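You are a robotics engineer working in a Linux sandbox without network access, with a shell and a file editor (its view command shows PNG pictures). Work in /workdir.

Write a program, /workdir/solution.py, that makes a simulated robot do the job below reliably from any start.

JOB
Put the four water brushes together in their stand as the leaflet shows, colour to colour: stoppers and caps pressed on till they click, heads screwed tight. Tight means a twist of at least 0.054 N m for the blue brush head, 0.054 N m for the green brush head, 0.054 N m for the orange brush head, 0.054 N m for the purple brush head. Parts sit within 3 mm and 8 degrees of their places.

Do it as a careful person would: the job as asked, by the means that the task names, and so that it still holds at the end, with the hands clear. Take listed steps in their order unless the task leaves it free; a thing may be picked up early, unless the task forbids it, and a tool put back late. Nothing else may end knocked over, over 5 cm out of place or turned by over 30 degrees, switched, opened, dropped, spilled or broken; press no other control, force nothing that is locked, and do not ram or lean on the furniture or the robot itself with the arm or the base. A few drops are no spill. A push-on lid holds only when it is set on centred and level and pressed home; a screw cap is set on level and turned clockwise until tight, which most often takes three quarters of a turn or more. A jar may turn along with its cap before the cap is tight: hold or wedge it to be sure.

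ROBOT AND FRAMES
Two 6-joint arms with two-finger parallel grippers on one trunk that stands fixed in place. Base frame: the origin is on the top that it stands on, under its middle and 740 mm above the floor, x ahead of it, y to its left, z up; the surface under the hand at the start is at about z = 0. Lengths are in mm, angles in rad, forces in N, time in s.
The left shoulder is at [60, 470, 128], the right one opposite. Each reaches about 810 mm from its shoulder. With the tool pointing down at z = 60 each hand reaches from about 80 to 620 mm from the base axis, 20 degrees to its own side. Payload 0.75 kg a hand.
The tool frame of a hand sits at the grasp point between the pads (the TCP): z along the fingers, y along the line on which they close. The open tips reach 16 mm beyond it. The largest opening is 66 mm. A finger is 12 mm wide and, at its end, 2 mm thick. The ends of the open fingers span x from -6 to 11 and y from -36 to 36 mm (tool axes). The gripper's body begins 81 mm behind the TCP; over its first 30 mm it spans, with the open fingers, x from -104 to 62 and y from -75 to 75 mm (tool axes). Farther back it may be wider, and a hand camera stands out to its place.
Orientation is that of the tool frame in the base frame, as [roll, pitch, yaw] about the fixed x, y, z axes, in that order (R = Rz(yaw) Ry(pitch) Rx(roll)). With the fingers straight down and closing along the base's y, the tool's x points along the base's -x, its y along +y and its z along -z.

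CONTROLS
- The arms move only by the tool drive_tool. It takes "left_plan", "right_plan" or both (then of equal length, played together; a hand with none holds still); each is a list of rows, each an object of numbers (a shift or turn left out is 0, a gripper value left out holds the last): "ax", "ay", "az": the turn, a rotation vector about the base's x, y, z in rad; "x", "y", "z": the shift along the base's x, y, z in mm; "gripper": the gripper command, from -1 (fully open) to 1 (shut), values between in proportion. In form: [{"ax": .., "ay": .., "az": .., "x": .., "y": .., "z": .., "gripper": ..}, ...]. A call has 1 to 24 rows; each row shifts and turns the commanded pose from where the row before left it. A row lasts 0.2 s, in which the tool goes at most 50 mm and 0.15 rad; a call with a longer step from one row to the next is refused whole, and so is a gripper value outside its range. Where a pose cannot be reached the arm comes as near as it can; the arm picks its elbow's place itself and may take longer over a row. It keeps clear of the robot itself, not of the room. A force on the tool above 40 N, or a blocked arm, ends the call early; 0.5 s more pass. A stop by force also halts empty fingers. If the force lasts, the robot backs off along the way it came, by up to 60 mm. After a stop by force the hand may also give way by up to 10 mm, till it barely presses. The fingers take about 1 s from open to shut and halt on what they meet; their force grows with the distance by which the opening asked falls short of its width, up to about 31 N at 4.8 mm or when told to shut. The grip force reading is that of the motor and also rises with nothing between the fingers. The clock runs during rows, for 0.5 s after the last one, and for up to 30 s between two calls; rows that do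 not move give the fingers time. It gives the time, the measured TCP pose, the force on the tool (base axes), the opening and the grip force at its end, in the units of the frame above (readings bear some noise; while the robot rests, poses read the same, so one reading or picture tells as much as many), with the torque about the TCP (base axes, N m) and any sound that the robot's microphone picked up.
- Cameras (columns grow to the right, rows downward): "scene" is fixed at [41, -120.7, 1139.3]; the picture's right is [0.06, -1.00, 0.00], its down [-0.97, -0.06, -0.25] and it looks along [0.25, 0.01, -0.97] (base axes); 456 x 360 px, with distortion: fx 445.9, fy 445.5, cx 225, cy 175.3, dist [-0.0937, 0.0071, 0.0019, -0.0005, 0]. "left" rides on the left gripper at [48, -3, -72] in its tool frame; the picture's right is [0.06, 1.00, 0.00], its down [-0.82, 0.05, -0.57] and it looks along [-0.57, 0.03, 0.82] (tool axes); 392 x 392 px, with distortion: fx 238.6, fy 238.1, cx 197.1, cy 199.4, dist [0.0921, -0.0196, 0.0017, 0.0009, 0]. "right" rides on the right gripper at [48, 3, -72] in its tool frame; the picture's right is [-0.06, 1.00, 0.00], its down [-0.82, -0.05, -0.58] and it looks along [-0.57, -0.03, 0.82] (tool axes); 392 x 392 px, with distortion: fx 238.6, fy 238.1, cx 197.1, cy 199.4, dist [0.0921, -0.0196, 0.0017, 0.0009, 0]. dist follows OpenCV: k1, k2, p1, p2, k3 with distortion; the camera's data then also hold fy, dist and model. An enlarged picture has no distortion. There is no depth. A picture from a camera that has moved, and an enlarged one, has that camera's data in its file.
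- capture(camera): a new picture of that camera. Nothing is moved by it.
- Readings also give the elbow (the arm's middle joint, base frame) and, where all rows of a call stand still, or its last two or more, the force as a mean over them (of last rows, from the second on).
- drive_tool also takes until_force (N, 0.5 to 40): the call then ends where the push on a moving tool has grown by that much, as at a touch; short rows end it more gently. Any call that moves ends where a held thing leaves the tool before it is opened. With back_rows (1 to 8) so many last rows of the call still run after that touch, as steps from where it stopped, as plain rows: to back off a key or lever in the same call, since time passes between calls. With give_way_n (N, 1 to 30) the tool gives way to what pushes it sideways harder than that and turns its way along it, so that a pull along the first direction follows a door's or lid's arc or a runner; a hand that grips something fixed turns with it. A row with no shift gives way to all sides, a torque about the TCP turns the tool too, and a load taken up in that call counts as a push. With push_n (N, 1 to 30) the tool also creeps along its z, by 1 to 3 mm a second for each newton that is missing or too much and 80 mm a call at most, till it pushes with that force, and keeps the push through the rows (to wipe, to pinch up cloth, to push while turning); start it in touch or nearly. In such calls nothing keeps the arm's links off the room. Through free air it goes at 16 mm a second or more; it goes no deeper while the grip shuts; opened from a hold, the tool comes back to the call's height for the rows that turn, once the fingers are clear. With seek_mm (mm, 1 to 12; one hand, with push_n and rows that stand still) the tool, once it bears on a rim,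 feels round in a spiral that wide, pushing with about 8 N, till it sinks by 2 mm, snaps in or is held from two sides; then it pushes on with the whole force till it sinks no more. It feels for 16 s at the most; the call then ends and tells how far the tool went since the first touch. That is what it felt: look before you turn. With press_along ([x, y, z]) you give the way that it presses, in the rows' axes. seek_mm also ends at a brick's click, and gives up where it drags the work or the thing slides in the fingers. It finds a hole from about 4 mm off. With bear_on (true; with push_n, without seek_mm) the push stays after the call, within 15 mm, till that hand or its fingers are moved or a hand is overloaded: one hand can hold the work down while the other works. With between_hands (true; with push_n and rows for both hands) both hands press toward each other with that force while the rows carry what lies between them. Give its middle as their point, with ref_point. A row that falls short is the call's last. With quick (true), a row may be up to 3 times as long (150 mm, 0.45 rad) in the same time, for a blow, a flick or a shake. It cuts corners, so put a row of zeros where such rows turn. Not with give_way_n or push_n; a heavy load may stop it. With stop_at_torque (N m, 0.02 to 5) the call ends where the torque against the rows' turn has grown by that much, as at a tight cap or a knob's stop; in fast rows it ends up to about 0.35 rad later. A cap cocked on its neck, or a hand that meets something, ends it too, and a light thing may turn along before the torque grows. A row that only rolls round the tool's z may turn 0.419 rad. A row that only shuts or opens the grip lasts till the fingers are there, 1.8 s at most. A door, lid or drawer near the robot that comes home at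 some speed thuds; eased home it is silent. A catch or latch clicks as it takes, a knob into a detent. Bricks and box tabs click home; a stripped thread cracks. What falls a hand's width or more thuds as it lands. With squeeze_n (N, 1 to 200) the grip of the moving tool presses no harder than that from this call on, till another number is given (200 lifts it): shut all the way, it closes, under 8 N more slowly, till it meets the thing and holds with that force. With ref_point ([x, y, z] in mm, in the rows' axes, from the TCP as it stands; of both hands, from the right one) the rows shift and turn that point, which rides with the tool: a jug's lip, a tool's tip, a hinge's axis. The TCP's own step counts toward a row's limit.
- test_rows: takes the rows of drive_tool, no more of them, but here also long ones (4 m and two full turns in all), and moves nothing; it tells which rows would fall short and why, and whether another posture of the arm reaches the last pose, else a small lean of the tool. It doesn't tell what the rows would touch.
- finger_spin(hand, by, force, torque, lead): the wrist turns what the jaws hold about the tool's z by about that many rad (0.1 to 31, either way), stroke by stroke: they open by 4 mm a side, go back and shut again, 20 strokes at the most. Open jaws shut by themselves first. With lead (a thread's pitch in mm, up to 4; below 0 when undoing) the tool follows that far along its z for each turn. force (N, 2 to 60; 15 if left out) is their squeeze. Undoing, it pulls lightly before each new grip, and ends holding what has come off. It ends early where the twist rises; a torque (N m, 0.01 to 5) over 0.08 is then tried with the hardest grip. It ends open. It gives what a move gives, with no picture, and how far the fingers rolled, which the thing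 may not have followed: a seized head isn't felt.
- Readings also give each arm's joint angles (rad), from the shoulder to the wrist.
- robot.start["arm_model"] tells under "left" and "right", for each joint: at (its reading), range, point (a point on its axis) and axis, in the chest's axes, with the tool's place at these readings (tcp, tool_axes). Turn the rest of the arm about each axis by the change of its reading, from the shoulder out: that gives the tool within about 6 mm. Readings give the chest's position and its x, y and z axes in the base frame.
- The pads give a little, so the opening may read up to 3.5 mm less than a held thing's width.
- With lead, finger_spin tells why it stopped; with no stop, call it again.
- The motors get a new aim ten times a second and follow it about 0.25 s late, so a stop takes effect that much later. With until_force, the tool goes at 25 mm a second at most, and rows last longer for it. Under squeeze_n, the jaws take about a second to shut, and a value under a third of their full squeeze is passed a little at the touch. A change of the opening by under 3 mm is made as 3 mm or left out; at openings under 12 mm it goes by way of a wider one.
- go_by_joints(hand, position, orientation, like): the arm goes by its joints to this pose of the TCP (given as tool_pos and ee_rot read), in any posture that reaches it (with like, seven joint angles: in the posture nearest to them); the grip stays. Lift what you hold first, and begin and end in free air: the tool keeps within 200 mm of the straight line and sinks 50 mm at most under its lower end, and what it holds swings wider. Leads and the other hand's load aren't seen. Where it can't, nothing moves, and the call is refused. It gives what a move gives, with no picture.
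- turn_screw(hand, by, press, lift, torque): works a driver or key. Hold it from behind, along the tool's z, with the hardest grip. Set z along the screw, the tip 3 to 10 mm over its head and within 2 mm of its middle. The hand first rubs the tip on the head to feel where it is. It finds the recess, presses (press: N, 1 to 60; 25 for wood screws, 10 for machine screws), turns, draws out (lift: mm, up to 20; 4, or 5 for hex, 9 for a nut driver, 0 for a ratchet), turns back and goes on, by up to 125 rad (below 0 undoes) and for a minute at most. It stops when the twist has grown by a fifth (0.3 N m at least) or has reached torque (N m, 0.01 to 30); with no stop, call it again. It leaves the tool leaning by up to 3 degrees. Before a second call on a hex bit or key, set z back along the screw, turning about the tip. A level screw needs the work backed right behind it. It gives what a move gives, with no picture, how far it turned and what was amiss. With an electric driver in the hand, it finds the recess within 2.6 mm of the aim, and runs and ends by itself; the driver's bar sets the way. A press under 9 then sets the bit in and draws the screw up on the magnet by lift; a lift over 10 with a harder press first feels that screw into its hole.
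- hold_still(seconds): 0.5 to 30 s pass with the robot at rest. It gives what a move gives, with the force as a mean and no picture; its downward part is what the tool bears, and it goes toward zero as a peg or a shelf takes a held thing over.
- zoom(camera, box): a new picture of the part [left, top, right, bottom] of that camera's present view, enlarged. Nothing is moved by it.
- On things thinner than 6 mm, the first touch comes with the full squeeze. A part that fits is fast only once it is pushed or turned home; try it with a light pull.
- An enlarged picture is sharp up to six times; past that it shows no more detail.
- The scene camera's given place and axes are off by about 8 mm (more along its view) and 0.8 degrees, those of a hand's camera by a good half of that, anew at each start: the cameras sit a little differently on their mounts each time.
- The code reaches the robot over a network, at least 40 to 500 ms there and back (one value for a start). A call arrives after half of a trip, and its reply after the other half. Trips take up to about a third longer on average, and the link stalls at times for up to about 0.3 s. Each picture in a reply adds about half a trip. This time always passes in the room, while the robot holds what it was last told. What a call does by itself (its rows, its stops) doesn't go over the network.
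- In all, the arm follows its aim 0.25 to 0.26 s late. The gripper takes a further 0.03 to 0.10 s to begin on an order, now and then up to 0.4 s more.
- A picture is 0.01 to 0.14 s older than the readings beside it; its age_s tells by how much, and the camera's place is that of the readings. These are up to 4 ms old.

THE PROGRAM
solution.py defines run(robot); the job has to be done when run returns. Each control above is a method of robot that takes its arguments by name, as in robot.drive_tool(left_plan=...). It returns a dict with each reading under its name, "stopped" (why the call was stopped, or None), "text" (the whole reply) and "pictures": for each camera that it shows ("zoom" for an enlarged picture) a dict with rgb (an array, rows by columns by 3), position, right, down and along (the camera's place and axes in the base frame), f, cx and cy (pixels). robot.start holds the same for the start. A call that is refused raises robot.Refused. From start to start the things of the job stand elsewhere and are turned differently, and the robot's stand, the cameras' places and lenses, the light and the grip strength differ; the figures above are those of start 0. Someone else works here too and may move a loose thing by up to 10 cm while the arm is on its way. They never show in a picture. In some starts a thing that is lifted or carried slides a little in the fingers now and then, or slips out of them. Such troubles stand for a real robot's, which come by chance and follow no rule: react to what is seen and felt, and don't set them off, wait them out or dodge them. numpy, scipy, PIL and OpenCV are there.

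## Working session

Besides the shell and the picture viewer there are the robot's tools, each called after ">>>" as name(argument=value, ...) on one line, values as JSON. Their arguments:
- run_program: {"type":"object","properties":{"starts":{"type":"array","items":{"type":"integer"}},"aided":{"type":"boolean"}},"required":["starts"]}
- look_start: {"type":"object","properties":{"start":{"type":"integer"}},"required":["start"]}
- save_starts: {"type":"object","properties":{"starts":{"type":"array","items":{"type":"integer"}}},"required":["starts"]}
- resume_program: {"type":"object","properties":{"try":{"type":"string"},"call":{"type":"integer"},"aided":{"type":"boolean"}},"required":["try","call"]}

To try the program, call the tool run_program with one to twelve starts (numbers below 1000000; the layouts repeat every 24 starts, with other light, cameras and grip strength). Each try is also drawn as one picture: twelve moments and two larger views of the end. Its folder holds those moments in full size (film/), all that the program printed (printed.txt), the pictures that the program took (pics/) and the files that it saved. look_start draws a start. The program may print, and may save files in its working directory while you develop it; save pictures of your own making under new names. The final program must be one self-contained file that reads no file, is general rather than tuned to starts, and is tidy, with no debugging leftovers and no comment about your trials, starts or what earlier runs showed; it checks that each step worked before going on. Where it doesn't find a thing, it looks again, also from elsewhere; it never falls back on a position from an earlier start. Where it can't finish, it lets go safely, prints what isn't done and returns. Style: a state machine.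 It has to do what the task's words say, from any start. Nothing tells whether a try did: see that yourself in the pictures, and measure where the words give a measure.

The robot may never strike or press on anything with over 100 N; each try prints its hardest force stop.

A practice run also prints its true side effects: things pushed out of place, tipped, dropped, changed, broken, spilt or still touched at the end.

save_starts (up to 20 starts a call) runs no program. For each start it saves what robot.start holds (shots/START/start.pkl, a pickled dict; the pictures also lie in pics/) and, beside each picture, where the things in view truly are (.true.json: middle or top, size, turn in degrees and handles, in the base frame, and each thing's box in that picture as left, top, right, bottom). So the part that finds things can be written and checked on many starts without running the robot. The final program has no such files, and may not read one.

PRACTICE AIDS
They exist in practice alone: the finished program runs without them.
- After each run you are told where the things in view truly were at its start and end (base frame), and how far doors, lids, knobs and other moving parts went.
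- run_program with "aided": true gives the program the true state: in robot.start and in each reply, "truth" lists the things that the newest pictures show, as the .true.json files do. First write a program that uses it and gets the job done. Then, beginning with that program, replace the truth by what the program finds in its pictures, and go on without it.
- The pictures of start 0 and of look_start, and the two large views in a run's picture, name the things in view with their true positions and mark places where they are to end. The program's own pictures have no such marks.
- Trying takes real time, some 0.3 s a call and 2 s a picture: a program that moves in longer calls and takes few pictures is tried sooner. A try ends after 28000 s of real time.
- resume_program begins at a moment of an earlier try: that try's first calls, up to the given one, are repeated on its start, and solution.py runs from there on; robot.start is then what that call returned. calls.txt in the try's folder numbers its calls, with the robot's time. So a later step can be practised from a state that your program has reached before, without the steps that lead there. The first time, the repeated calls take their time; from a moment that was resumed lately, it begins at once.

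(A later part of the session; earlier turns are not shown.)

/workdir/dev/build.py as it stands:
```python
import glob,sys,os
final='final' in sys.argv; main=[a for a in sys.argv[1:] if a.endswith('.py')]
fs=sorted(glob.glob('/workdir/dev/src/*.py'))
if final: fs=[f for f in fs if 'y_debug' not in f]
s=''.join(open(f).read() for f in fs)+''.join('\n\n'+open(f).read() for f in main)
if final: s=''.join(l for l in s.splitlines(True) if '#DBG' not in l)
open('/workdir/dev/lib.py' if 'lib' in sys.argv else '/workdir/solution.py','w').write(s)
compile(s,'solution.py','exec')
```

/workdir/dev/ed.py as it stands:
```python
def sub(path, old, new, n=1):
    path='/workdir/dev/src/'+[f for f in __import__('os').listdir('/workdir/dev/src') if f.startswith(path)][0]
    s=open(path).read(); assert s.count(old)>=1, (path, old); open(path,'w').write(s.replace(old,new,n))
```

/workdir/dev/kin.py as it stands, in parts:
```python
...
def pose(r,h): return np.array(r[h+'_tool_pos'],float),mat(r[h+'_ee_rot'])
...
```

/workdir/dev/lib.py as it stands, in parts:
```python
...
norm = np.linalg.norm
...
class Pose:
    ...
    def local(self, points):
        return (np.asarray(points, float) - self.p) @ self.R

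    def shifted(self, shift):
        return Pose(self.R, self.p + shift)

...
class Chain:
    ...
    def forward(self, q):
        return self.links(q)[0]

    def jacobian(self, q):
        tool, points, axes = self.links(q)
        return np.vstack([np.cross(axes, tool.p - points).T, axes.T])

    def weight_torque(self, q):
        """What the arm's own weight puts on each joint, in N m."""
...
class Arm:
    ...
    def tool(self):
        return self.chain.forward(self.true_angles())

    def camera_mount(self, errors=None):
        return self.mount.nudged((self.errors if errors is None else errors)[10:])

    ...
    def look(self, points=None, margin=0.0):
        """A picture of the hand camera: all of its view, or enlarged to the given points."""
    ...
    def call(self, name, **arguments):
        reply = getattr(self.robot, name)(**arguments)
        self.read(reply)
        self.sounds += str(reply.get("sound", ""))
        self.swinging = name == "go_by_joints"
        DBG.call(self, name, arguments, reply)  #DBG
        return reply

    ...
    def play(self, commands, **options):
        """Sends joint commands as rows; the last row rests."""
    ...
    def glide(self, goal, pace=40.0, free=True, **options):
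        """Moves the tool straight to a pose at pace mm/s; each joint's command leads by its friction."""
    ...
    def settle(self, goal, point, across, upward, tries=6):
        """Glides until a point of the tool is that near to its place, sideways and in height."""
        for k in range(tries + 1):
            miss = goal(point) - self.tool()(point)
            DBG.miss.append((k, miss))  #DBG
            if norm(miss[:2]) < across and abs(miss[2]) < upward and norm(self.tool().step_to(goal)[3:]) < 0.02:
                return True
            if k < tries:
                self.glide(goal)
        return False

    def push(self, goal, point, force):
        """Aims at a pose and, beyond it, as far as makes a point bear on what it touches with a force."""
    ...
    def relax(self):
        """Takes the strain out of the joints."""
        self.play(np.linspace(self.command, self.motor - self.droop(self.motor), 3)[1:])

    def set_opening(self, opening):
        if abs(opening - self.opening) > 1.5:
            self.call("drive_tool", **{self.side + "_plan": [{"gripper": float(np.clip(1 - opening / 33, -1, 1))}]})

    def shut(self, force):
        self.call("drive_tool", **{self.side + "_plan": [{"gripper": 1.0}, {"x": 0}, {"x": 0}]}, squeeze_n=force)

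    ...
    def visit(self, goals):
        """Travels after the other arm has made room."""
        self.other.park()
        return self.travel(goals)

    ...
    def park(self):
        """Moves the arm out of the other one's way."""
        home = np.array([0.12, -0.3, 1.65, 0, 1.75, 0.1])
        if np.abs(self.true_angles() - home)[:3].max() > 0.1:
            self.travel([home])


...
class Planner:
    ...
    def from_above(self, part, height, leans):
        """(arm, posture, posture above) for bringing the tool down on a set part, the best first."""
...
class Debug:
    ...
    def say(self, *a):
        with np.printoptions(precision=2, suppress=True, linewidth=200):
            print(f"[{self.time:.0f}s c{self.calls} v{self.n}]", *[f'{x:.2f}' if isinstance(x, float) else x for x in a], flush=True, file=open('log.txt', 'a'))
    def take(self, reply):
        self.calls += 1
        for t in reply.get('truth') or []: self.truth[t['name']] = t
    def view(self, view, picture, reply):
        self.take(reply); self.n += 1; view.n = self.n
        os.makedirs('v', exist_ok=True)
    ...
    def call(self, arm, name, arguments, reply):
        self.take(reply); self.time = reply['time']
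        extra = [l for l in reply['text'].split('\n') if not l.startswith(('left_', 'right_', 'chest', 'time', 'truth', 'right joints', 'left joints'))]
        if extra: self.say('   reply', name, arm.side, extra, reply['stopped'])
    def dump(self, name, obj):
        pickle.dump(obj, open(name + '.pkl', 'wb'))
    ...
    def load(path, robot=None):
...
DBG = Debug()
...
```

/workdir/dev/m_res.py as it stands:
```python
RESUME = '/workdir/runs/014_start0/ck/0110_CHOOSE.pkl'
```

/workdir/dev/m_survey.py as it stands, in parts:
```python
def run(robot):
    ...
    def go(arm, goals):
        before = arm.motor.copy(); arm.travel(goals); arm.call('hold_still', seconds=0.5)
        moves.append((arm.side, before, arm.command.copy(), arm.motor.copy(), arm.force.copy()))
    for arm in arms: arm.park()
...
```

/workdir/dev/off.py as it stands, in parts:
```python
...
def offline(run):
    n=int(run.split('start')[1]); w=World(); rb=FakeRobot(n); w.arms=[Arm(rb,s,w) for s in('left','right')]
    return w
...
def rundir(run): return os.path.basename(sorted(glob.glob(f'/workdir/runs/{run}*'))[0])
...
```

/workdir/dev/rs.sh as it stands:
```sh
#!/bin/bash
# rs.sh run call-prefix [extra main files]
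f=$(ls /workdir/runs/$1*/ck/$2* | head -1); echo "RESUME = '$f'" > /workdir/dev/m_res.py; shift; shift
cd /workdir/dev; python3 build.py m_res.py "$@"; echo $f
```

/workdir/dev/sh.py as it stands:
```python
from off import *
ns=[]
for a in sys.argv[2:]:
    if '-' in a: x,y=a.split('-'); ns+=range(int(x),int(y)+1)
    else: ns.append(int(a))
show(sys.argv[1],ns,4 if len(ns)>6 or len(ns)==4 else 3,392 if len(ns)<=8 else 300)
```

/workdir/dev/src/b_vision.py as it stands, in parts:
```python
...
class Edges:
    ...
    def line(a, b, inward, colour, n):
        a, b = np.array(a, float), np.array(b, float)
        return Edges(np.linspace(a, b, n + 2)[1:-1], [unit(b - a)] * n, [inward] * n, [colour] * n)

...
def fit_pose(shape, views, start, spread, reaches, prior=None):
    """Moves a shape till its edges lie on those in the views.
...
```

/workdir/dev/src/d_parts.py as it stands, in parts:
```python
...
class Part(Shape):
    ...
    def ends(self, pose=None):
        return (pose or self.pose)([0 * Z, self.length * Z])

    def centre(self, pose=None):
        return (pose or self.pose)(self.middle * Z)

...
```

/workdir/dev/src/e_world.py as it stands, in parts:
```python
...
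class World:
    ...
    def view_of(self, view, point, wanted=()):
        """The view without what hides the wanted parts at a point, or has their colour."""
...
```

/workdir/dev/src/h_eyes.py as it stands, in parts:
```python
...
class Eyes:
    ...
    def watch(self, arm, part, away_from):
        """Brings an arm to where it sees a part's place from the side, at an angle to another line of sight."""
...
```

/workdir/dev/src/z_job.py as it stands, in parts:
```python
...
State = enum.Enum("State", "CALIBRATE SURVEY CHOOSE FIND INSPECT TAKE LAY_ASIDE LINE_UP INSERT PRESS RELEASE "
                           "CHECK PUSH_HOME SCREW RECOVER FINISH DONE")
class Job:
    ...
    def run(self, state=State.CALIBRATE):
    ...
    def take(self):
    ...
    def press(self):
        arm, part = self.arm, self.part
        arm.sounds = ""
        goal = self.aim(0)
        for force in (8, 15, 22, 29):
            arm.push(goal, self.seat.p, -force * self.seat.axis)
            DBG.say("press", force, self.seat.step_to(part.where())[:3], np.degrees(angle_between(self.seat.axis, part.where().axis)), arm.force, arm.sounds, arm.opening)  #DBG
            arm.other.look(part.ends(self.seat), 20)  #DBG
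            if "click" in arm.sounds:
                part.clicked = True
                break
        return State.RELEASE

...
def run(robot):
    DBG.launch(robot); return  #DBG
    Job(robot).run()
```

```bash
cd /workdir/dev && head -2 ../runs/016_start0/calls.txt; tail -2 ../runs/016_start0/calls.txt; ls ../runs/016_start0/ck | tail -14 | tr '\n' ' '; python3 - <<'EOF'
from ed import *
sub('f_','''        self.sounds += str(reply.get("sound", ""))
''','''        self.sounds += "".join(line for line in reply["text"].splitlines() if line.startswith("heard"))
''')
sub('z_','if "click" in arm.sounds:','if "snap" in arm.sounds or "click" in arm.sounds:')
sub('f_','if norm(miss[:2]) < across and','if norm(miss[:2]) < across * (1 + 0.15 * k) and')
sub('y_','''        extra = [l for''','''        self.pending = (arm, name, arm.motor.copy(), arm.force.copy(), np.array(reply[arm.side + '_moment']), self.tag, self.calls)
        extra = [l for''')
sub('y_','''    def take(self, reply):
''','''    def take(self, reply):
        if getattr(self, 'pending', None):
            arm, *rest = self.pending; self.pending = None
            pickle.dump((arm.side, getattr(arm, 'last_command', arm.command).copy(), *rest), open('trace.pkl', 'ab'))
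''')
sub('f_','''        reply = getattr(self.robot, name)(**arguments)
''','''        self.last_command = self.command.copy()  #DBG
        reply = getattr(self.robot, name)(**arguments)
''')
sub('y_',"getattr(arm, 'last_command', arm.command).copy()","arm.command.copy()")
sub('f_','''        self.last_command = self.command.copy()  #DBG
''','')
EOF
cat > m_stop.py <<'EOF'
STOP = lambda job, state: job.part is not None and job.part.kind == 'head' and job.part.colour == 'green' or job.setbacks > 2
EOF
./rs.sh 016_start0 0417_CHOOSE m_stop.py
```

```text
1 1.2 s go_by_joints
2 2.7 s go_by_joints
416 675.5 s zoom
417 676.0 s zoom
0362_INSERT.pkl 0363_PRESS.pkl 0371_RELEASE.pkl 0374_CHECK.pkl 0376_CHOOSE.pkl 0376_INSPECT.pkl 0383_TAKE.pkl 0391_LINE_UP.pkl 0403_INSERT.pkl 0404_PRESS.pkl 0412_RELEASE.pkl 0415_CHECK.pkl 0417_CHOOSE.pkl 0417_INSPECT.pkl /workdir/runs/016_start0/ck/0417_CHOOSE.pkl
```

>>> resume_program(try="016_start0", call=417, aided=true)

```text
start 0: the program ran to its end; ended at 806 s after 54 calls; force stops 0; side effects: none; picture: runs/017_start0/film.png
truly, at the start (base frame, mm): brush stand middle [312.0, 25.0, 23.0], turned -1.0 degrees; blue brush barrel middle [282.0, 168.0, 8.0], turned -90.0 degrees; green brush barrel middle [208.0, 265.0, 8.0], turned -130.0 degrees; orange brush barrel middle [345.0, 106.0, 8.0], turned -97.0 degrees; purple brush barrel middle [426.0, 211.0, 8.0], turned -68.0 degrees; blue stopper middle [200.0, -68.0, 6.0], turned 142.0 degrees; blue brush head middle [338.0, -76.0, 10.0], turned -114.0 degrees; blue brush cap middle [307.0, -162.0, 9.0], turned 107.0 degrees; green stopper middle [202.0, -127.0, 6.0], turned -152.0 degrees; green brush head middle [448.0, -136.0, 10.0],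 turned -72.0 degrees; green brush cap middle [288.0, -86.0, 9.0], turned -83.0 degrees; orange stopper middle [437.0, -189.0, 6.0], turned 47.0 degrees; orange brush head middle [397.0, -500.0, 8.0], turned -40.0 degrees; orange brush cap middle [348.0, -195.0, 9.0], turned -43.0 degrees; purple stopper middle [362.0, -472.0, 6.0], turned -12.0 degrees; purple brush head middle [246.0, -458.0, 8.0], turned -108.0 degrees
truly, at the end (base frame, mm): brush stand middle [312.0, 25.0, 23.0], turned -1.0 degrees; blue brush barrel middle [222.0, 31.0, 65.0], turned 179.0 degrees; green brush barrel middle [282.0, 30.0, 65.0], turned 179.0 degrees; orange brush barrel middle [342.0, 29.0, 65.0], turned 179.0 degrees; purple brush barrel middle [402.0, 28.0, 65.0], turned 179.0 degrees; blue brush head middle [222.0, 31.0, 135.0], turned -168.0 degrees; blue brush cap middle [307.0, -162.0, 9.0], turned 107.0 degrees; green stopper middle [282.0, 30.0, 114.0], turned -29.0 degrees; green brush head middle [448.0, -136.0, 10.0], turned -72.0 degrees; green brush cap middle [288.0, -86.0, 9.0], turned -83.0 degrees; orange stopper middle [342.0, 29.0, 113.0], turned -61.0 degrees; orange brush head middle [397.0, -500.0, 8.0], turned -41.0 degrees; orange brush cap middle [348.0, -195.0, 9.0], turned -43.0 degrees; purple stopper middle [402.0, 28.0, 114.0], turned -74.0 degrees; purple brush head middle [246.0, -458.0, 8.0], turned -108.0 degrees; purple brush cap middle [437.0, -69.0, 9.0], turned -171.0 degrees
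```

```bash
cd /workdir/runs/017_start0 && cut -d']' -f2- log.txt | cut -c1-600 | head -70; ls v | tr '\n' ' '
```

```text
 == CHOOSE purple stopper (real 496 cpu 1)
 == INSPECT blue head (real 497 cpu 1)
 noted ['blue head'] unknown [] leads 9
 measured green cap 0.83 98 [ 0.51  0.3  -0.35] [-0.99 -0.12 -0.  ]
 measured blue head 0.85 183 [ 0.8  -0.25  0.06] [-0.97 -0.23  0.01]
 height -0.03
 plan right 1 30.00 15 28.50 0.06 0.33 [2.5  0.   8.36] [ 1.1   0.44  1.79 -0.64  0.67 -1.81]
 == TAKE blue head (real 506 cpu 1)
 aimed blue head 1.00 108 [ 0.25 -0.53 -0.05] [ 0.   -0.   -0.01]
 shut 17.80 31.10 [ 0.41 -0.53  0.2 ] [0.18 1.95 3.9 ]
 == LINE_UP blue head (real 520 cpu 1)
 grip 0.63 73 [-0.12  0.06 -0.59  0.11  0.16 -0.  ] at [ 3.84 -0.08  8.86]
 stack 0.76 111 [ 1.39  1.67  0.75  0.64 -0.33  3.63]
 miss [-0.67  0.5  -7.92] 0.31
 settled [ 0.3  -0.1   0.05] 1
 == INSERT blue head (real 539 cpu 2)
 stage 11.00 [-0.78  0.52 11.39] [0.4 1.6 5. ]  17.80
 stage 1.00 [-0.17  0.84  5.67] [-0.7  0.7  7.5]  17.80
 == RELEASE blue head (real 545 cpu 2)
 == CHECK blue head (real 552 cpu 2)
 stack 0.82 40 [ 1.36  1.54  1.01  0.17 -0.24  2.22]
 seating blue head 0.85 156 [ 0.03  0.02  5.63 -0.12 -0.25  0.39]
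 truth [2.64 1.32 1.14]
 == SCREW blue head (real 553 cpu 2)
    reply finger_spin left ['fingers rolled: 0.332', 'strokes: 2', 'stopped: the twist at the wrist rose to the torque asked for'] the twist at the wrist rose to the torque asked for
 spin {'stopped': 'the twist at the wrist rose to the torque asked for', 'time': 798.6, 'left_tool_pos': [228.4, 38.0, 116.8], 'left_ee_rot': [3.114, -0.028, 1.217], 'left_contact_force': [2.0, -2.7, 1.2], 'left_mean force': [1.34, -2.83, 0.83], 'left_moment': [0.11, 0.09, -0.06], 'left_opening': 65.9, 'left_finger_force': 0.0, 'left_joint angles': [1.216, 0.4, 0.0, 1.389, -0.04, 1.356, -0.702], 'left_elbow': [120.1, 309.0, 381.1], 'chest position': [0.1, 0.2, 128.1], 'chest axes': [[1.0, 0.0, 0.0], [0.0, 1.0, 0.0], [0.0, 0.0, 1.0]], 'fingers rolled': 0.332, 'strokes': 2}
 == CHECK blue head (real 612 cpu 3)
 stack 0.42 18 [ 0.53 -0.98  3.23  0.93 -0.66  0.83]
 TROUBLE: the stand has moved
 == RECOVER blue head (real 614 cpu 3)
 == CHOOSE blue head (real 614 cpu 3)
 == CHECK blue head (real 614 cpu 3)
 stack 0.47 20 [ 0.51 -0.85  3.12  1.11 -0.64  0.77]
 TROUBLE: the stand has moved
 == RECOVER blue head (real 615 cpu 3)
 == CHOOSE blue head (real 615 cpu 3)
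 == CHECK blue head (real 615 cpu 3)
 stack 0.39 17 [ 0.62 -0.93  3.    0.92 -0.76  1.1 ]
 TROUBLE: the stand has moved
 == RECOVER blue head (real 616 cpu 3)
 == CHOOSE blue head (real 616 cpu 3)
0107.pkl 0108.pkl 0109.pkl 0110.pkl 0111.pkl 0112.pkl 0113.pkl 0114.pkl 0115.pkl 0116.pkl 0117.pkl 0118.pkl 0119.pkl 0120.pkl 0121.pkl 
```

```bash
cd /workdir/dev && python3 build.py lib; python3 sh.py 017_start0 110-117; cat ../runs/017_start0/printed.txt; tail -22 ../runs/017_start0/calls.txt
```

```text
450 730.2 s drive_tool
451 731.8 s go_by_joints
452 734.5 s go_by_joints
453 736.9 s go_by_joints
454 738.4 s drive_tool
455 741.1 s go_by_joints
456 742.5 s go_by_joints
457 744.6 s drive_tool
458 746.1 s drive_tool
459 748.9 s drive_tool
460 750.4 s drive_tool
461 751.8 s hold_still
462 752.2 s zoom
463 798.6 s finger_spin
464 799.1 s zoom
465 802.2 s drive_tool
466 802.6 s zoom
467 803.2 s zoom
468 803.9 s zoom
469 804.5 s zoom
470 805.2 s zoom
471 805.8 s zoom
```

View /workdir/my/m.png

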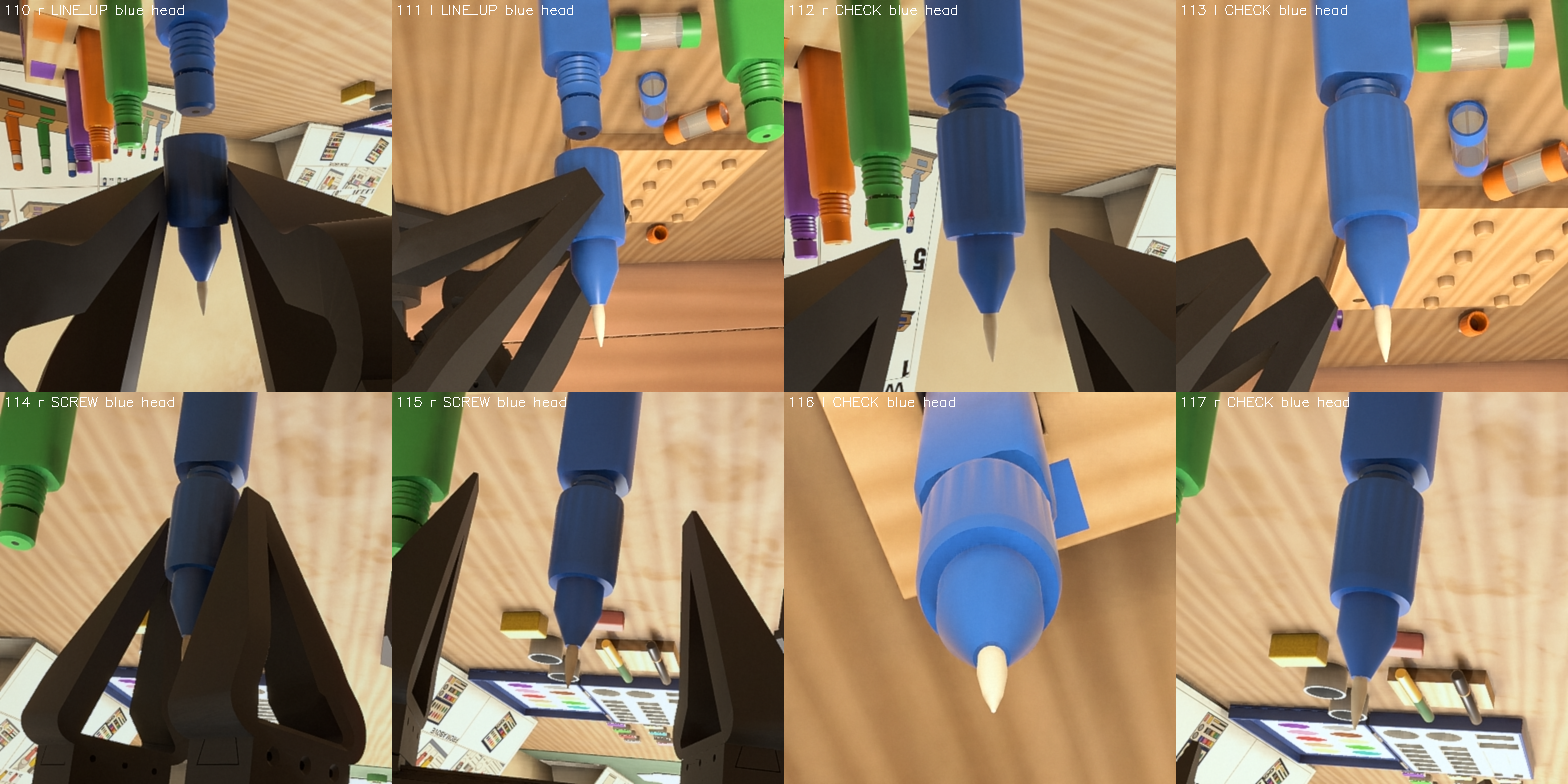

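```bash
cd /workdir/dev
cat > m_x.py <<'EOF'
def MAIN(job, state):
    job.world.parts['head', 'blue'].failures = 4
    DBG.stop = lambda job, state: state is State.CHECK and job.part.clicked or job.setbacks > 1
    job.run(state)
EOF
./rs.sh 016_start0 0417_CHOOSE m_x.py
```

```text
/workdir/runs/016_start0/ck/0417_CHOOSE.pkl
```

>>> resume_program(try="016_start0", call=417, aided=true)

```text
start 0: the program ran to its end; ended at 798 s after 47 calls; force stops 0; side effects: none; picture: runs/018_start0/film.png
truly, at the start (base frame, mm): brush stand middle [312.0, 25.0, 23.0], turned -1.0 degrees; blue brush barrel middle [282.0, 168.0, 8.0], turned -90.0 degrees; green brush barrel middle [208.0, 265.0, 8.0], turned -130.0 degrees; orange brush barrel middle [345.0, 106.0, 8.0], turned -97.0 degrees; purple brush barrel middle [426.0, 211.0, 8.0], turned -68.0 degrees; blue stopper middle [200.0, -68.0, 6.0], turned 142.0 degrees; blue brush head middle [338.0, -76.0, 10.0], turned -114.0 degrees; blue brush cap middle [307.0, -162.0, 9.0], turned 107.0 degrees; green stopper middle [202.0, -127.0, 6.0], turned -152.0 degrees; green brush head middle [448.0, -136.0, 10.0], turned -72.0 degrees; green brush cap middle [288.0, -86.0, 9.0], turned -83.0 degrees; orange stopper middle [437.0, -189.0, 6.0], turned 47.0 degrees; orange brush head middle [397.0, -500.0, 8.0], turned -40.0 degrees; orange brush cap middle [348.0, -195.0, 9.0], turned -43.0 degrees; purple stopper middle [362.0, -472.0, 6.0], turned -12.0 degrees; purple brush head middle [246.0, -458.0, 8.0], turned -108.0 degrees
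truly, at the end (base frame, mm): brush stand middle [312.0, 25.0, 23.0], turned -1.0 degrees; blue brush barrel middle [222.0, 31.0, 65.0], turned 179.0 degrees; green brush barrel middle [282.0, 30.0, 65.0], turned 175.0 degrees; orange brush barrel middle [342.0, 29.0, 65.0], turned 179.0 degrees; purple brush barrel middle [402.0, 28.0, 65.0], turned 179.0 degrees; blue stopper middle [222.0, 31.0, 114.0], turned -60.0 degrees; blue brush head middle [338.0, -76.0, 10.0], turned -114.0 degrees; blue brush cap middle [307.0, -162.0, 9.0], turned 107.0 degrees; green brush head middle [282.0, 30.0, 136.0], turned 142.0 degrees; green brush cap middle [288.0, -86.0, 9.0], turned -83.0 degrees; orange stopper middle [342.0, 29.0, 113.0], turned -61.0 degrees; orange brush head middle [397.0, -500.0, 8.0], turned -41.0 degrees; orange brush cap middle [348.0, -195.0, 9.0], turned -43.0 degrees; purple stopper middle [402.0, 28.0, 114.0], turned -74.0 degrees; purple brush head middle [246.0, -458.0, 8.0], turned -108.0 degrees; purple brush cap middle [437.0, -69.0, 9.0], turned -171.0 degrees
```

```bash
cd /workdir/runs/018_start0 && cut -d']' -f2- log.txt | cut -c1-420 | head -70; cd /workdir/dev; python3 sh.py 018_start0 112-115
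```

```text
 == CHOOSE purple stopper (real 0 cpu 0)
 == INSPECT green head (real 0 cpu 0)
 noted ['green head'] unknown [] leads 9
 measured purple cap 0.91 64 [437.63 -70.05   8.88] [ 0.26  0.97 -0.03]
 measured green head 0.95 206 [ 0.28 -0.89 -0.68] [0.95 0.32 0.  ]
 height -0.56
 plan right -1 15.00 15 28.50 2.68 3.02 [2.5  0.   8.25] [ 0.68  0.8   1.05  0.09  1.53 -2.79]
 == TAKE green head (real 9 cpu 1)
 aimed green head 0.92 94 [ 0.17 -0.24 -0.09] [-0.01 -0.   -0.57]
 shut 18.10 31.50 [ 0.71 -1.23  0.58] [4.17 4.77 5.16]
 == LINE_UP green head (real 22 cpu 1)
 grip 0.95 104 [ 0.03  0.76  0.03 -0.59 -0.12  0.03] at [2.18 0.   8.67]
 stack 0.90 98 [ 2.15  0.83  0.75  0.61 -0.77  1.82]
 miss [-0.28 -0.69 -9.02] 0.99
 settled [0.49 0.21 0.08] 1
 == INSERT green head (real 41 cpu 2)
 stage 11.00 [-0.6  -0.03 11.2 ] [-1.7 -1.5  2.8]  18.10
 stage 1.00 [-0.05  0.71  5.52] [-0.2  0.7  7.1]  18.10
 == RELEASE green head (real 46 cpu 2)
 == CHECK green head (real 53 cpu 2)
 stack 0.94 44 [ 1.82  1.15  0.67  0.38 -0.6   2.1 ]
 seating green head 0.97 170 [0.12 0.09 5.5  0.08 0.22 0.17]
 truth [2.64 0.13 0.17]
 == SCREW green head (real 54 cpu 2)
    reply finger_spin left ['fingers rolled: 2.775', 'strokes: 5', 'stopped: the twist at the wrist rose to the torque asked for'] the twist at the wrist rose to the torque asked for
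 spin {'stopped': 'the twist at the wrist rose to the torque asked for', 'time': 794.4, 'left_tool_pos': [283.3, 31.3, 124.8], 'left_ee_rot': [-3.107, 0.019, -1.019], 'left_contact_force': [-1.6, 2.3, -0.4], 'left_mean force': [-0.15, -0.23, 0.0], 'left_moment': [-0.13, -0.06, 0.29], 'left_opening': 29.6, 'left_finger_force': 0.0, 'left_joint angles': [1.114, 0.511, 0.0, 1.182, -0.033, 1.471, -3.046], 'left_elbow': [
 == CHECK green head (real 121 cpu 2)
```

View /workdir/my/m.png

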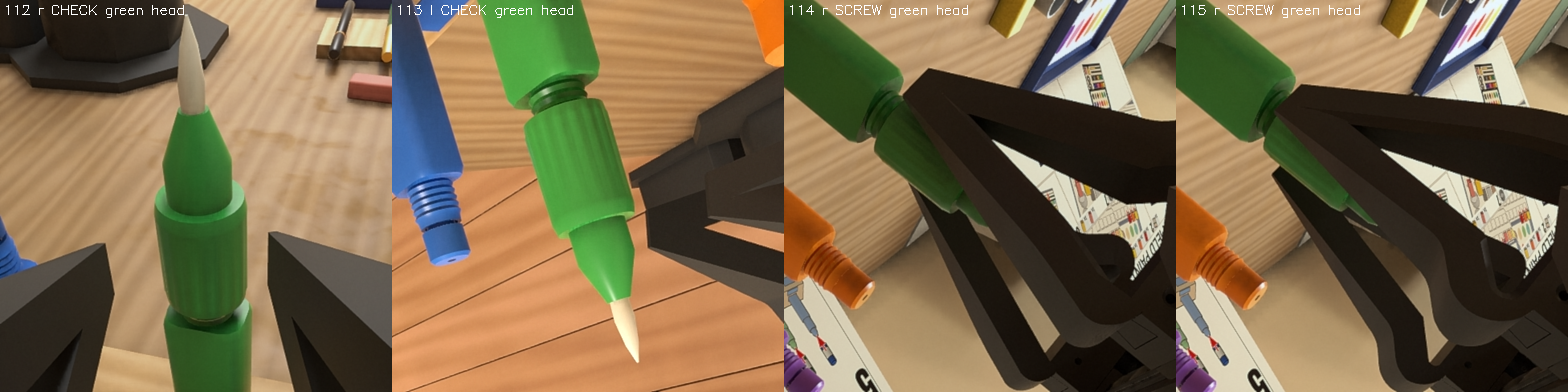

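```bash
cd /workdir/dev && cat >> off.py <<'EOF'
def trace(run):
    f=open(f'/workdir/runs/{rundir(run)}/trace.pkl','rb'); out=[]
    while True:
        try: out.append(pickle.load(f))
        except EOFError: return out
EOF
cat > kreg.py <<'EOF'
from off import *
np.set_printoptions(precision=2,suppress=True,linewidth=200)
w=offline('start0'); rows=[]
for r in sys.argv[1:]:
    for side,cmd,name,motor,F,M,tag,c in trace(r):
        if name=='finger_spin': continue
        ch=w.arms[side=='right'].chain; J=ch.jacobian(motor); tau=J[:3].T@F/1000+J[3:].T@M
        rows.append((motor-cmd,ch.weight_torque(motor),tau,side=='right',name=='go_by_joints'))
d,g,t,s,gb=[np.array(c) for c in zip(*rows)]; print(len(d))
for j in range(6):
    k=~gb&(np.abs(d).max(1)<0.2)
    A=np.column_stack([t[k,j],g[k,j]]); y=d[k,j]*1000; wt=np.ones(len(y))
    for _ in range(10):
        x=np.linalg.lstsq(A*wt[:,None],y*wt,rcond=None)[0]; e=y-A@x; wt=1/np.sqrt(1+(e/2)**2)
    print(j,'mrad per Nm read',x[0].round(2),'per weight',x[1].round(2),'res',np.median(np.abs(e)).round(2),'tau sd',t[k,j].std().round(2),'d sd',y.std().round(1))
EOF
python3 kreg.py 017_start0 018_start0; ls ../runs/018_start0/ck | tr '\n' ' '
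```

```text
74
0 mrad per Nm read -1.89 per weight 0.0 res 2.69 tau sd 0.62 d sd 3.8
1 mrad per Nm read 5.08 per weight 2.45 res 3.36 tau sd 1.59 d sd 10.7
2 mrad per Nm read 2.73 per weight 2.6 res 2.24 tau sd 1.92 d sd 6.3
3 mrad per Nm read 2.12 per weight 10.8 res 1.55 tau sd 0.38 d sd 4.3
4 mrad per Nm read -0.15 per weight 5.36 res 2.25 tau sd 1.34 d sd 4.1
5 mrad per Nm read 31.67 per weight 0.0 res 1.98 tau sd 0.07 d sd 5.0
0417_CHOOSE.pkl 0417_INSPECT.pkl 0424_TAKE.pkl 0433_LINE_UP.pkl 0441_INSERT.pkl 0443_RELEASE.pkl 0446_CHECK.pkl 0448_SCREW.pkl 0464_CHECK.pkl 
```

```bash
cd /workdir/dev && cat > m_x.py <<'EOF'
def MAIN(job, state):
    part, w, eyes = job.part, job.world, job.eyes
    arm, q, above = next(job.planner.from_above(part, 19, [0.0]))
    d = arm.chain.sign[5]; q[5] = above[5] = -d * 2.8
    arm.set_opening(29); arm.visit([above]); goal = arm.chain.forward(q)
    eyes.watch(arm.other, part, part.pose.p - (arm.tool() * arm.camera_mount()).p)
    arm.settle(goal.shifted(40 * Z), 0 * Z, 1.0, 3.0, 3); arm.glide(goal, 30); arm.settle(goal, 0 * Z, 0.6, 1.5)
    seat = w.seat(part)
    def height():
        v = w.view_of(arm.other.look(part.ends(), 10), part.centre(), [part])
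        f = fit_pose(part, [v], part.pose, (1, 1, 3, .02, .02, .01), (3, 2, 1, .7)); return seat.local(f.pose.p), f.share
    for stroke in range(3):
        DBG.say('height', *height())
        arm.shut(15)
        arm.push(arm.tool(), arm.tool().p, -5 * Z)
        DBG.say('shut', arm.opening, seat.local(arm.tool().p), arm.force)
        for k in range(7):
            arm.play([arm.command + np.r_[np.zeros(5), d * a] for a in (0.2, 0.4, 0.6, 0.8)])
            DBG.say('turn', stroke, round(d * arm.motor[5], 2), 'lag', round(1000 * d * (arm.command[5] - arm.motor[5])), 'M', arm.reply[arm.side + '_moment'], 'F', arm.force, seat.local(arm.tool().p), arm.opening)
        arm.relax(); arm.set_opening(28)
        arm.play([arm.command - np.r_[np.zeros(5), d * a] for a in np.linspace(0, d * arm.command[5] + 2.8, 16)[1:]])
        DBG.say('back', arm.motor[5], DBG.truth['green brush head'], DBG.truth['green brush barrel'])
    DBG.say('height', *height())
EOF
./rs.sh 018_start0 0448_SCREW m_x.py
```

```text
/workdir/runs/018_start0/ck/0448_SCREW.pkl
```

>>> resume_program(try="018_start0", call=448, aided=true)

```text
start 0: the program crashed; ended at 798 s after 38 calls; force stops 0; side effects: wb green head is still touched; picture: runs/019_start0/film.png
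truly, at the start (base frame, mm): brush stand middle [312.0, 25.0, 23.0], turned -1.0 degrees; blue brush barrel middle [282.0, 168.0, 8.0], turned -90.0 degrees; green brush barrel middle [208.0, 265.0, 8.0], turned -130.0 degrees; orange brush barrel middle [345.0, 106.0, 8.0], turned -97.0 degrees; purple brush barrel middle [426.0, 211.0, 8.0], turned -68.0 degrees; blue stopper middle [200.0, -68.0, 6.0], turned 142.0 degrees; blue brush head middle [338.0, -76.0, 10.0], turned -114.0 degrees; blue brush cap middle [307.0, -162.0, 9.0], turned 107.0 degrees; green stopper middle [202.0, -127.0, 6.0], turned -152.0 degrees; green brush head middle [448.0, -136.0, 10.0], turned -72.0 degrees; green brush cap middle [288.0, -86.0, 9.0], turned -83.0 degrees; orange stopper middle [437.0, -189.0, 6.0], turned 47.0 degrees; orange brush head middle [397.0, -500.0, 8.0], turned -40.0 degrees; orange brush cap middle [348.0, -195.0, 9.0], turned -43.0 degrees; purple stopper middle [362.0, -472.0, 6.0], turned -12.0 degrees; purple brush head middle [246.0, -458.0, 8.0], turned -108.0 degrees
truly, at the end (base frame, mm): brush stand middle [311.0, 28.0, 26.0], turned -1.0 degrees; blue brush barrel middle [222.0, 37.0, 67.0], turned 179.0 degrees; green brush barrel middle [279.0, 39.0, 67.0], turned 180.0 degrees; orange brush barrel middle [342.0, 35.0, 67.0], turned 179.0 degrees; purple brush barrel middle [402.0, 34.0, 67.0], turned 179.0 degrees; blue brush head middle [338.0, -76.0, 10.0], turned -114.0 degrees; blue brush cap middle [307.0, -162.0, 9.0], turned 107.0 degrees; green brush head middle [272.0, 51.0, 136.0], turned -33.0 degrees; green brush cap middle [288.0, -86.0, 9.0], turned -83.0 degrees; orange stopper middle [342.0, 39.0, 116.0], turned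 -60.0 degrees; orange brush head middle [397.0, -500.0, 8.0], turned -41.0 degrees; orange brush cap middle [348.0, -195.0, 9.0], turned -43.0 degrees; purple stopper middle [402.0, 38.0, 117.0], turned -74.0 degrees; purple brush head middle [246.0, -458.0, 8.0], turned -108.0 degrees; purple brush cap middle [437.0, -69.0, 9.0], turned -171.0 degrees; leaflet middle [594.0, -30.0, 133.0], turned -89.0 degrees
Traceback (most recent call last):
  File "solution.py", line 2146, in run
    DBG.launch(robot); return  #DBG
    ~~~~~~~~~~^^^^^^^
  File "solution.py", line 1878, in launch
    try: globals().get('MAIN', Job.run)(job, state)
         ~~~~~~~~~~~~~~~~~~~~~~~~~~~~~~^^^^^^^^^^^^
  File "solution.py", line 2172, in MAIN
    arm.relax(); arm.set_opening(28)
    ~~~~~~~~~^^
  File "solution.py", line 1208, in relax
    self.play(np.linspace(self.command, self.motor - self.droop(self.motor), 3)[1:])
    ~~~~~~~~~^^^^^^^^^^^^^^^^^^^^^^^^^^^^^^^^^^^^^^^^^^^^^^^^^^^^^^^^^^^^^^^^^^^^^^^
  File "solution.py", line 1155, in play
    reply = self.call("drive_tool", **{self.side + "_plan": rows + [{"x": 0}]}, **options)
  File "solution.py", line 1117, in call
    reply = getattr(self.robot, name)(**arguments)
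Refused: row 1 steps farther than a row can; nothing moved
```

```bash
cd /workdir/runs/019_start0 && cut -d']' -f2- log.txt | cut -c1-520 | head -70
```

```text
 height [-0.33  0.73  3.9 ] 0.78
 shut 18.90 [ 0.52 -0.82 25.66] [ 4.04 -8.12  5.75]
 turn 0 -2.05 lag 4 M [0.08, 0.18, 0.14] F [ 1.9 -3.6  5. ] [ 0.19 -0.89 25.46] 18.90
 turn 0 -1.25 lag 5 M [-0.09, 0.12, 0.11] F [ 2.8 -4.7  3.4] [ 0.03 -1.21 25.21] 18.90
 turn 0 -0.46 lag 6 M [0.15, 0.1, 0.08] F [ 3.8 -6.6  4.1] [-0.42 -0.27 25.  ] 18.90
 turn 0 0.35 lag 4 M [0.24, 0.07, 0.09] F [ 2.7 -7.9  5.5] [ 0.69 -0.09 24.72] 18.90
 turn 0 1.11 lag 42 M [1.42, 0.55, 1.39] F [ 0.8 -5.3  0.8] [ 0.1  -1.68 24.29] 18.50
 turn 0 1.94 lag 7 M [0.0, 0.07, 0.15] F [ 1.  -1.4  0.7] [ 1.63  0.22 24.05] 18.10
 turn 0 2.74 lag 8 M [-0.29, -0.02, 0.12] F [-1.3  5.   1.6] [-0.31  0.06 24.27] 18.10
    reply drive_tool left ['stops so far: 1', 'stopped in row 8 (left hand): the arm was blocked (hand on the other arm); the commanded pose is now the measured one'] stopped in row 8 (left hand): the arm was blocked (hand on the other arm); the commanded pose is now the measured one
 back -1.07 {'name': 'green brush head', 'centre': [281.0, 30.0, 135.0], 'size': [20.0, 20.0, 59.0], 'yaw': -43.0, 'tilt': 0, 'foot_top_z': [105.0, 164.0]} {'name': 'green brush barrel', 'centre': [281.0, 30.0, 65.0], 'size': [21.0, 16.0, 97.0], 'yaw': 176.0, 'tilt': 0, 'foot_top_z': [16.0, 113.0]}
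 height [0.12 0.09 5.5 ] 0.00
    reply drive_tool left ['stops so far: 1'] None
    reply drive_tool left ['stops so far: 1'] None
 shut 0.00 [ 8.31 13.41 24.83] [-0.8   1.31  2.64]
    reply drive_tool left ['stops so far: 1'] None
 turn 1 1.92 lag -22 M [0.15, 0.04, 0.13] F [ 1.5 -1.   2. ] [10.53 13.61 23.8 ] 0.00
    reply drive_tool left ['stops so far: 1'] None
 turn 1 2.71 lag -12 M [0.05, 0.21, 0.24] F [ 2.7 -0.7  1.9] [14.68 14.13 24.48] 0.00
    reply drive_tool left ['left hand out of reach, approached as far as the arm can: row 2 (row 2: joint 6 at its end (1 is at the shoulder); short by 1.0 mm and 0.07 rad)', 'stops so far: 1'] None
 turn 1 3.05 lag 454 M [-0.13, 0.14, 0.29] F [ 3.4 -1.3  0.9] [14.97 13.88 24.53] 0.00
    reply drive_tool left ['left hand out of reach, approached as far as the arm can: row 1 (row 1: joint 6 at its end (1 is at the shoulder); short by 1.0 mm and 0.192 rad)', 'stops so far: 1'] None
 turn 1 3.05 lag 1254 M [-0.18, 0.07, 0.38] F [2.4 0.6 1. ] [14.91 13.93 24.61] 0.00
    reply drive_tool left ['left hand out of reach, approached as far as the arm can: row 1 (row 1: joint 6 at its end (1 is at the shoulder); short by 1.0 mm and 0.192 rad)', 'stops so far: 1'] None
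 turn 1 3.05 lag 2054 M [0.04, 0.28, 0.34] F [ 3.4 -0.4  3.1] [14.98 14.03 24.65] 0.00
    reply drive_tool left ['left hand out of reach, approached as far as the arm can: row 1 (row 1: joint 6 at its end (1 is at the shoulder); short by 1.0 mm and 0.192 rad)', 'stops so far: 1'] None
 turn 1 3.05 lag 2854 M [0.07, 0.29, 0.32] F [ 4.5 -3.4  3.2] [14.95 14.01 24.65] 0.00
    reply drive_tool left ['left hand out of reach, approached as far as the arm can: row 1 (row 1: joint 6 at its end (1 is at the shoulder); short by 1.0 mm and 0.192 rad)', 'stops so far: 1'] None
 turn 1 3.05 lag 3654 M [0.03, 0.27, 0.23] F [ 3.9 -0.1  2.1] [14.77 13.97 24.69] 0.00
 CRASH Traceback (most recent call last):
  File "solution.py", line 1878, in launch
    try: globals().get('MAIN', Job.run)(job, state)
         ~~~~~~~~~~~~~~~~~~~~~~~~~~~~~~^^^^^^^^^^^^
  File "solution.py", line 2172, in MAIN
    arm.relax(); arm.set_opening(28)
    ~~~~~~~~~^^
  File "solution.py", line 1208, in relax
)
    ~~~~~~~~~^^^^^^^^^^^^^^^^^^^^^^^^^^^^^^^^^^^^^^^^^^^^^^^^^^^^^^^^^^^^^^^^^^^^^^^
  File "solution.py", line 1155, in play
}, **options)
  File "solution.py", line 1117, in call
    reply = getattr(self.robot, name)(**arguments)
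           ~~~~~~~~~~~~^^
)
Refused: row 1 steps farther than a row can; nothing moved
```

```bash
cd /workdir/dev && cat > m_x.py <<'EOF'
def MAIN(job, state):
    part, w, eyes = job.part, job.world, job.eyes
    arm, q, above = next(job.planner.from_above(part, 19, [0.0]))
    d = arm.chain.sign[5]; q[5] = above[5] = -d * 2.7
    arm.set_opening(29); arm.visit([above]); goal = arm.chain.forward(q)
    arm.settle(goal.shifted(40 * Z), 0 * Z, 1.0, 3.0, 3); arm.glide(goal, 30); arm.settle(goal, 0 * Z, 0.6, 1.5)
    seat = w.seat(part)
    for stroke in range(4):
        arm.shut(10)
        arm.push(arm.tool(), arm.tool().p, -5 * Z)
        DBG.say('shut', arm.opening, seat.local(arm.tool().p), arm.force)
        for k in range(6):
            if arm.play([arm.command + np.r_[np.zeros(5), d * a] for a in (0.225, 0.45, 0.675, 0.9)])['stopped']: return
            arm.look(part.ends(), 10); t = DBG.truth['green brush head']
            DBG.say('turn', stroke, round(d * arm.motor[5], 2), 'lag', round(1000 * d * (arm.command[5] - arm.motor[5])), 'M', arm.reply[arm.side + '_moment'][2], 'F', arm.force, seat.local(arm.tool().p), arm.opening, t['yaw'], t['foot_top_z'], DBG.truth['green brush barrel']['yaw'])
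        arm.relax(); arm.set_opening(28)
        if arm.play([arm.command - np.r_[np.zeros(5), d * a] for a in np.linspace(0, d * arm.command[5] + 2.7, 16)[1:]])['stopped']: return
    arm.glide(arm.tool().shifted(70 * Z), 50); arm.park()
    eyes.watch(arm.other, part, X); arm.other.look(part.ends(), 20)
EOF
./rs.sh 018_start0 0448_SCREW m_x.py
```

```text
/workdir/runs/018_start0/ck/0448_SCREW.pkl
```

>>> resume_program(try="018_start0", call=448, aided=true)

```text
start 0: the program ran to its end; ended at 849 s after 72 calls; force stops 0; side effects: wb green head is still touched; picture: runs/020_start0/film.png
truly, at the start (base frame, mm): brush stand middle [312.0, 25.0, 23.0], turned -1.0 degrees; blue brush barrel middle [282.0, 168.0, 8.0], turned -90.0 degrees; green brush barrel middle [208.0, 265.0, 8.0], turned -130.0 degrees; orange brush barrel middle [345.0, 106.0, 8.0], turned -97.0 degrees; purple brush barrel middle [426.0, 211.0, 8.0], turned -68.0 degrees; blue stopper middle [200.0, -68.0, 6.0], turned 142.0 degrees; blue brush head middle [338.0, -76.0, 10.0], turned -114.0 degrees; blue brush cap middle [307.0, -162.0, 9.0], turned 107.0 degrees; green stopper middle [202.0, -127.0, 6.0], turned -152.0 degrees; green brush head middle [448.0, -136.0, 10.0], turned -72.0 degrees; green brush cap middle [288.0, -86.0, 9.0], turned -83.0 degrees; orange stopper middle [437.0, -189.0, 6.0], turned 47.0 degrees; orange brush head middle [397.0, -500.0, 8.0], turned -40.0 degrees; orange brush cap middle [348.0, -195.0, 9.0], turned -43.0 degrees; purple stopper middle [362.0, -472.0, 6.0], turned -12.0 degrees; purple brush head middle [246.0, -458.0, 8.0], turned -108.0 degrees
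truly, at the end (base frame, mm): brush stand middle [311.0, 26.0, 23.0], turned -1.0 degrees; blue brush barrel middle [222.0, 31.0, 65.0], turned 179.0 degrees; green brush barrel middle [279.0, 32.0, 65.0], turned 179.0 degrees; orange brush barrel middle [342.0, 29.0, 65.0], turned 179.0 degrees; purple brush barrel middle [402.0, 28.0, 65.0], turned 179.0 degrees; blue stopper middle [222.0, 32.0, 114.0], turned -60.0 degrees; blue brush head middle [338.0, -76.0, 10.0], turned -114.0 degrees; blue brush cap middle [307.0, -162.0, 9.0], turned 107.0 degrees; green brush head middle [274.0, 37.0, 131.0], turned -69.0 degrees; green brush cap middle [288.0, -86.0, 9.0], turned -83.0 degrees; orange stopper middle [342.0, 29.0, 113.0], turned -61.0 degrees; orange brush head middle [397.0, -500.0, 8.0], turned -41.0 degrees; orange brush cap middle [348.0, -195.0, 9.0], turned -43.0 degrees; purple stopper middle [402.0, 28.0, 114.0], turned -74.0 degrees; purple brush head middle [246.0, -458.0, 8.0], turned -108.0 degrees; purple brush cap middle [437.0, -69.0, 9.0], turned -171.0 degrees
```

```bash
cd /workdir/runs/020_start0 && cut -d']' -f2- log.txt | cut -c1-220 | head -70
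```

```text
 shut 18.90 [-0.14  1.4  23.76] [ 3.29 -6.18  4.64]
 turn 0 -1.87 lag 3 M 0.10 F [ 4.3 -8.6  5.9] [ 0.23  1.35 23.33] 19.20 -123.00 [107.0, 166.0] 174.00
 turn 0 -0.97 lag 2 M 0.14 F [-1.8  3.5  0.3] [-0.67  1.21 23.41] 19.20 -176.00 [106.0, 167.0] 177.00
 turn 0 -0.07 lag 3 M 0.14 F [ 1.8 -2.3  1.8] [-0.73  1.49 23.23] 18.90 132.00 [106.0, 167.0] 179.00
 turn 0 0.83 lag 2 M 0.12 F [-1.3  3.5  0.3] [-0.71  1.58 23.32] 18.90 80.00 [106.0, 166.0] 179.00
 turn 0 1.73 lag 3 M 0.10 F [-2.   4.9  0.2] [-0.53  1.63 23.48] 19.20 29.00 [106.0, 166.0] 178.00
 turn 0 2.63 lag 2 M 0.12 F [-1.1  0.3  1. ] [-0.9   1.19 23.43] 19.20 -24.00 [106.0, 166.0] 174.00
 shut 18.10 [-1.12  2.12 22.86] [-1.01  1.93  2.08]
 turn 1 -1.80 lag 1 M 0.11 F [ 2.  -2.   1.8] [ 0.99  2.12 22.48] 18.50 -73.00 [105.0, 164.0] 176.00
 turn 1 -0.90 lag 4 M 0.11 F [-1.1  1.1  0.9] [-0.67  2.13 22.46] 18.50 -125.00 [105.0, 165.0] 178.00
 turn 1 0.00 lag 1 M 0.07 F [-0.4 -0.8  1.9] [-1.7   1.85 22.55] 18.10 -176.00 [104.0, 165.0] 179.00
 turn 1 0.90 lag -1 M 0.09 F [ 1.7 -5.9  3.1] [-0.86  1.78 22.29] 18.50 133.00 [104.0, 165.0] 179.00
 turn 1 1.80 lag 2 M 0.09 F [-0.5 -0.4  0.4] [-0.98  1.51 21.73] 18.50 82.00 [104.0, 164.0] 178.00
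 turn 1 2.71 lag -4 M 0.13 F [ 1.8 -6.2  3. ] [-1.7   1.64 21.18] 18.50 29.00 [104.0, 163.0] 175.00
 shut 18.90 [-1.21  2.75 19.97] [ 0.83 -2.66  2.84]
 turn 2 -1.79 lag 1 M 0.09 F [-0.9  0.5  0.8] [ 0.37  3.36 19.68] 19.20 -22.00 [103.0, 163.0] 176.00
 turn 2 -0.89 lag -2 M 0.10 F [-2.1  4.2 -0.2] [-1.36  3.14 19.35] 19.20 -77.00 [102.0, 164.0] 179.00
 turn 2 0.01 lag -1 M 0.16 F [ 0.1 -2.8  2.6] [-2.28  2.   19.45] 18.90 -130.00 [102.0, 163.0] 179.00
 turn 2 0.91 lag -2 M 0.10 F [ 1.1 -4.2  0.9] [-2.58  1.59 19.41] 18.90 178.00 [103.0, 163.0] 179.00
 turn 2 1.82 lag -6 M 0.11 F [ 0.3 -3.2  0.3] [-2.53  1.97 18.7 ] 18.90 124.00 [102.0, 162.0] 178.00
 turn 2 2.71 lag -5 M 0.12 F [ 3.1 -7.7  3.7] [-2.75  2.25 18.06] 18.50 70.00 [102.0, 161.0] 175.00
 shut 19.20 [-2.23  3.75 16.11] [ 2.04 -4.15  3.54]
 turn 3 -1.79 lag -5 M 0.12 F [-3.3  6.1 -0.3] [ 0.03  5.47 15.98] 19.20 23.00 [101.0, 162.0] 179.00
 turn 3 -0.89 lag -6 M 0.08 F [ 2.6 -5.8  1.6] [-1.41  3.62 15.8 ] 19.20 -30.00 [101.0, 162.0] 179.00
 turn 3 0.01 lag -2 M 0.19 F [ 1.3 -6.5  3.1] [-3.07  3.16 16.  ] 18.50 -65.00 [101.0, 161.0] 178.00
 turn 3 0.92 lag -8 M 0.10 F [-4.   8.  -0.2] [-0.24  6.1  15.8 ] 17.40 -70.00 [101.0, 161.0] 178.00
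 turn 3 1.81 lag -5 M 0.13 F [ 7.4 -8.4  2.5] [ 9.83  8.34 15.92] 9.20 -69.00 [100.0, 162.0] 179.00
    reply drive_tool left ['stopped in row 1 (left hand): the held thing left the tool; the commanded pose is now the measured one'] stopped in row 1 (left hand): the held thing left the tool; the commanded pose is now t
```

```bash
cd /workdir/dev && cat > m_x.py <<'EOF'
def MAIN(job, state):
    part, w, eyes = job.part, job.world, job.eyes
    arm, q, above = next(job.planner.from_above(part, 18, [0.0]))
    d = arm.chain.sign[5]; q[5] = above[5] = -d * 2.7
    arm.set_opening(29); arm.visit([above]); goal = arm.chain.forward(q)
    arm.settle(goal.shifted(40 * Z), 0 * Z, 1.0, 3.0, 3); arm.glide(goal, 30)
    seat = w.seat(part)
    for stroke in range(4):
        arm.settle(goal, 0 * Z, 0.6, 1.2)
        arm.shut(200)
        DBG.say('shut', arm.opening, seat.local(arm.tool().p), arm.force)
        for step, n in ([(5.4, 15)] if stroke < 3 else [(1.5, 4)] + [(0.2, 2)] * 14):
            if arm.play([arm.command + np.r_[np.zeros(5), d * a] for a in np.linspace(0, step, n + 1)[1:]])['stopped']: return
            arm.look(part.ends(), 10); t = DBG.truth['green brush head']
            DBG.say('turn', stroke, round(d * arm.motor[5], 2), 'lag', round(1000 * d * (arm.command[5] - arm.motor[5])), 'M', arm.reply[arm.side + '_moment'][2], 'F', arm.force, seat.local(arm.tool().p), arm.opening, t['yaw'], t['foot_top_z'], t['centre'], DBG.truth['green brush barrel']['yaw'])
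        arm.set_opening(28)
        if arm.play([arm.command - np.r_[np.zeros(5), d * a] for a in np.linspace(0, d * arm.command[5] + 2.7, 16)[1:]])['stopped']: return
    arm.glide(arm.tool().shifted(70 * Z), 50); arm.park()
    eyes.watch(arm.other, part, X); arm.other.look(part.ends(), 20)
EOF
./rs.sh 018_start0 0448_SCREW m_x.py
```

```text
/workdir/runs/018_start0/ck/0448_SCREW.pkl
```

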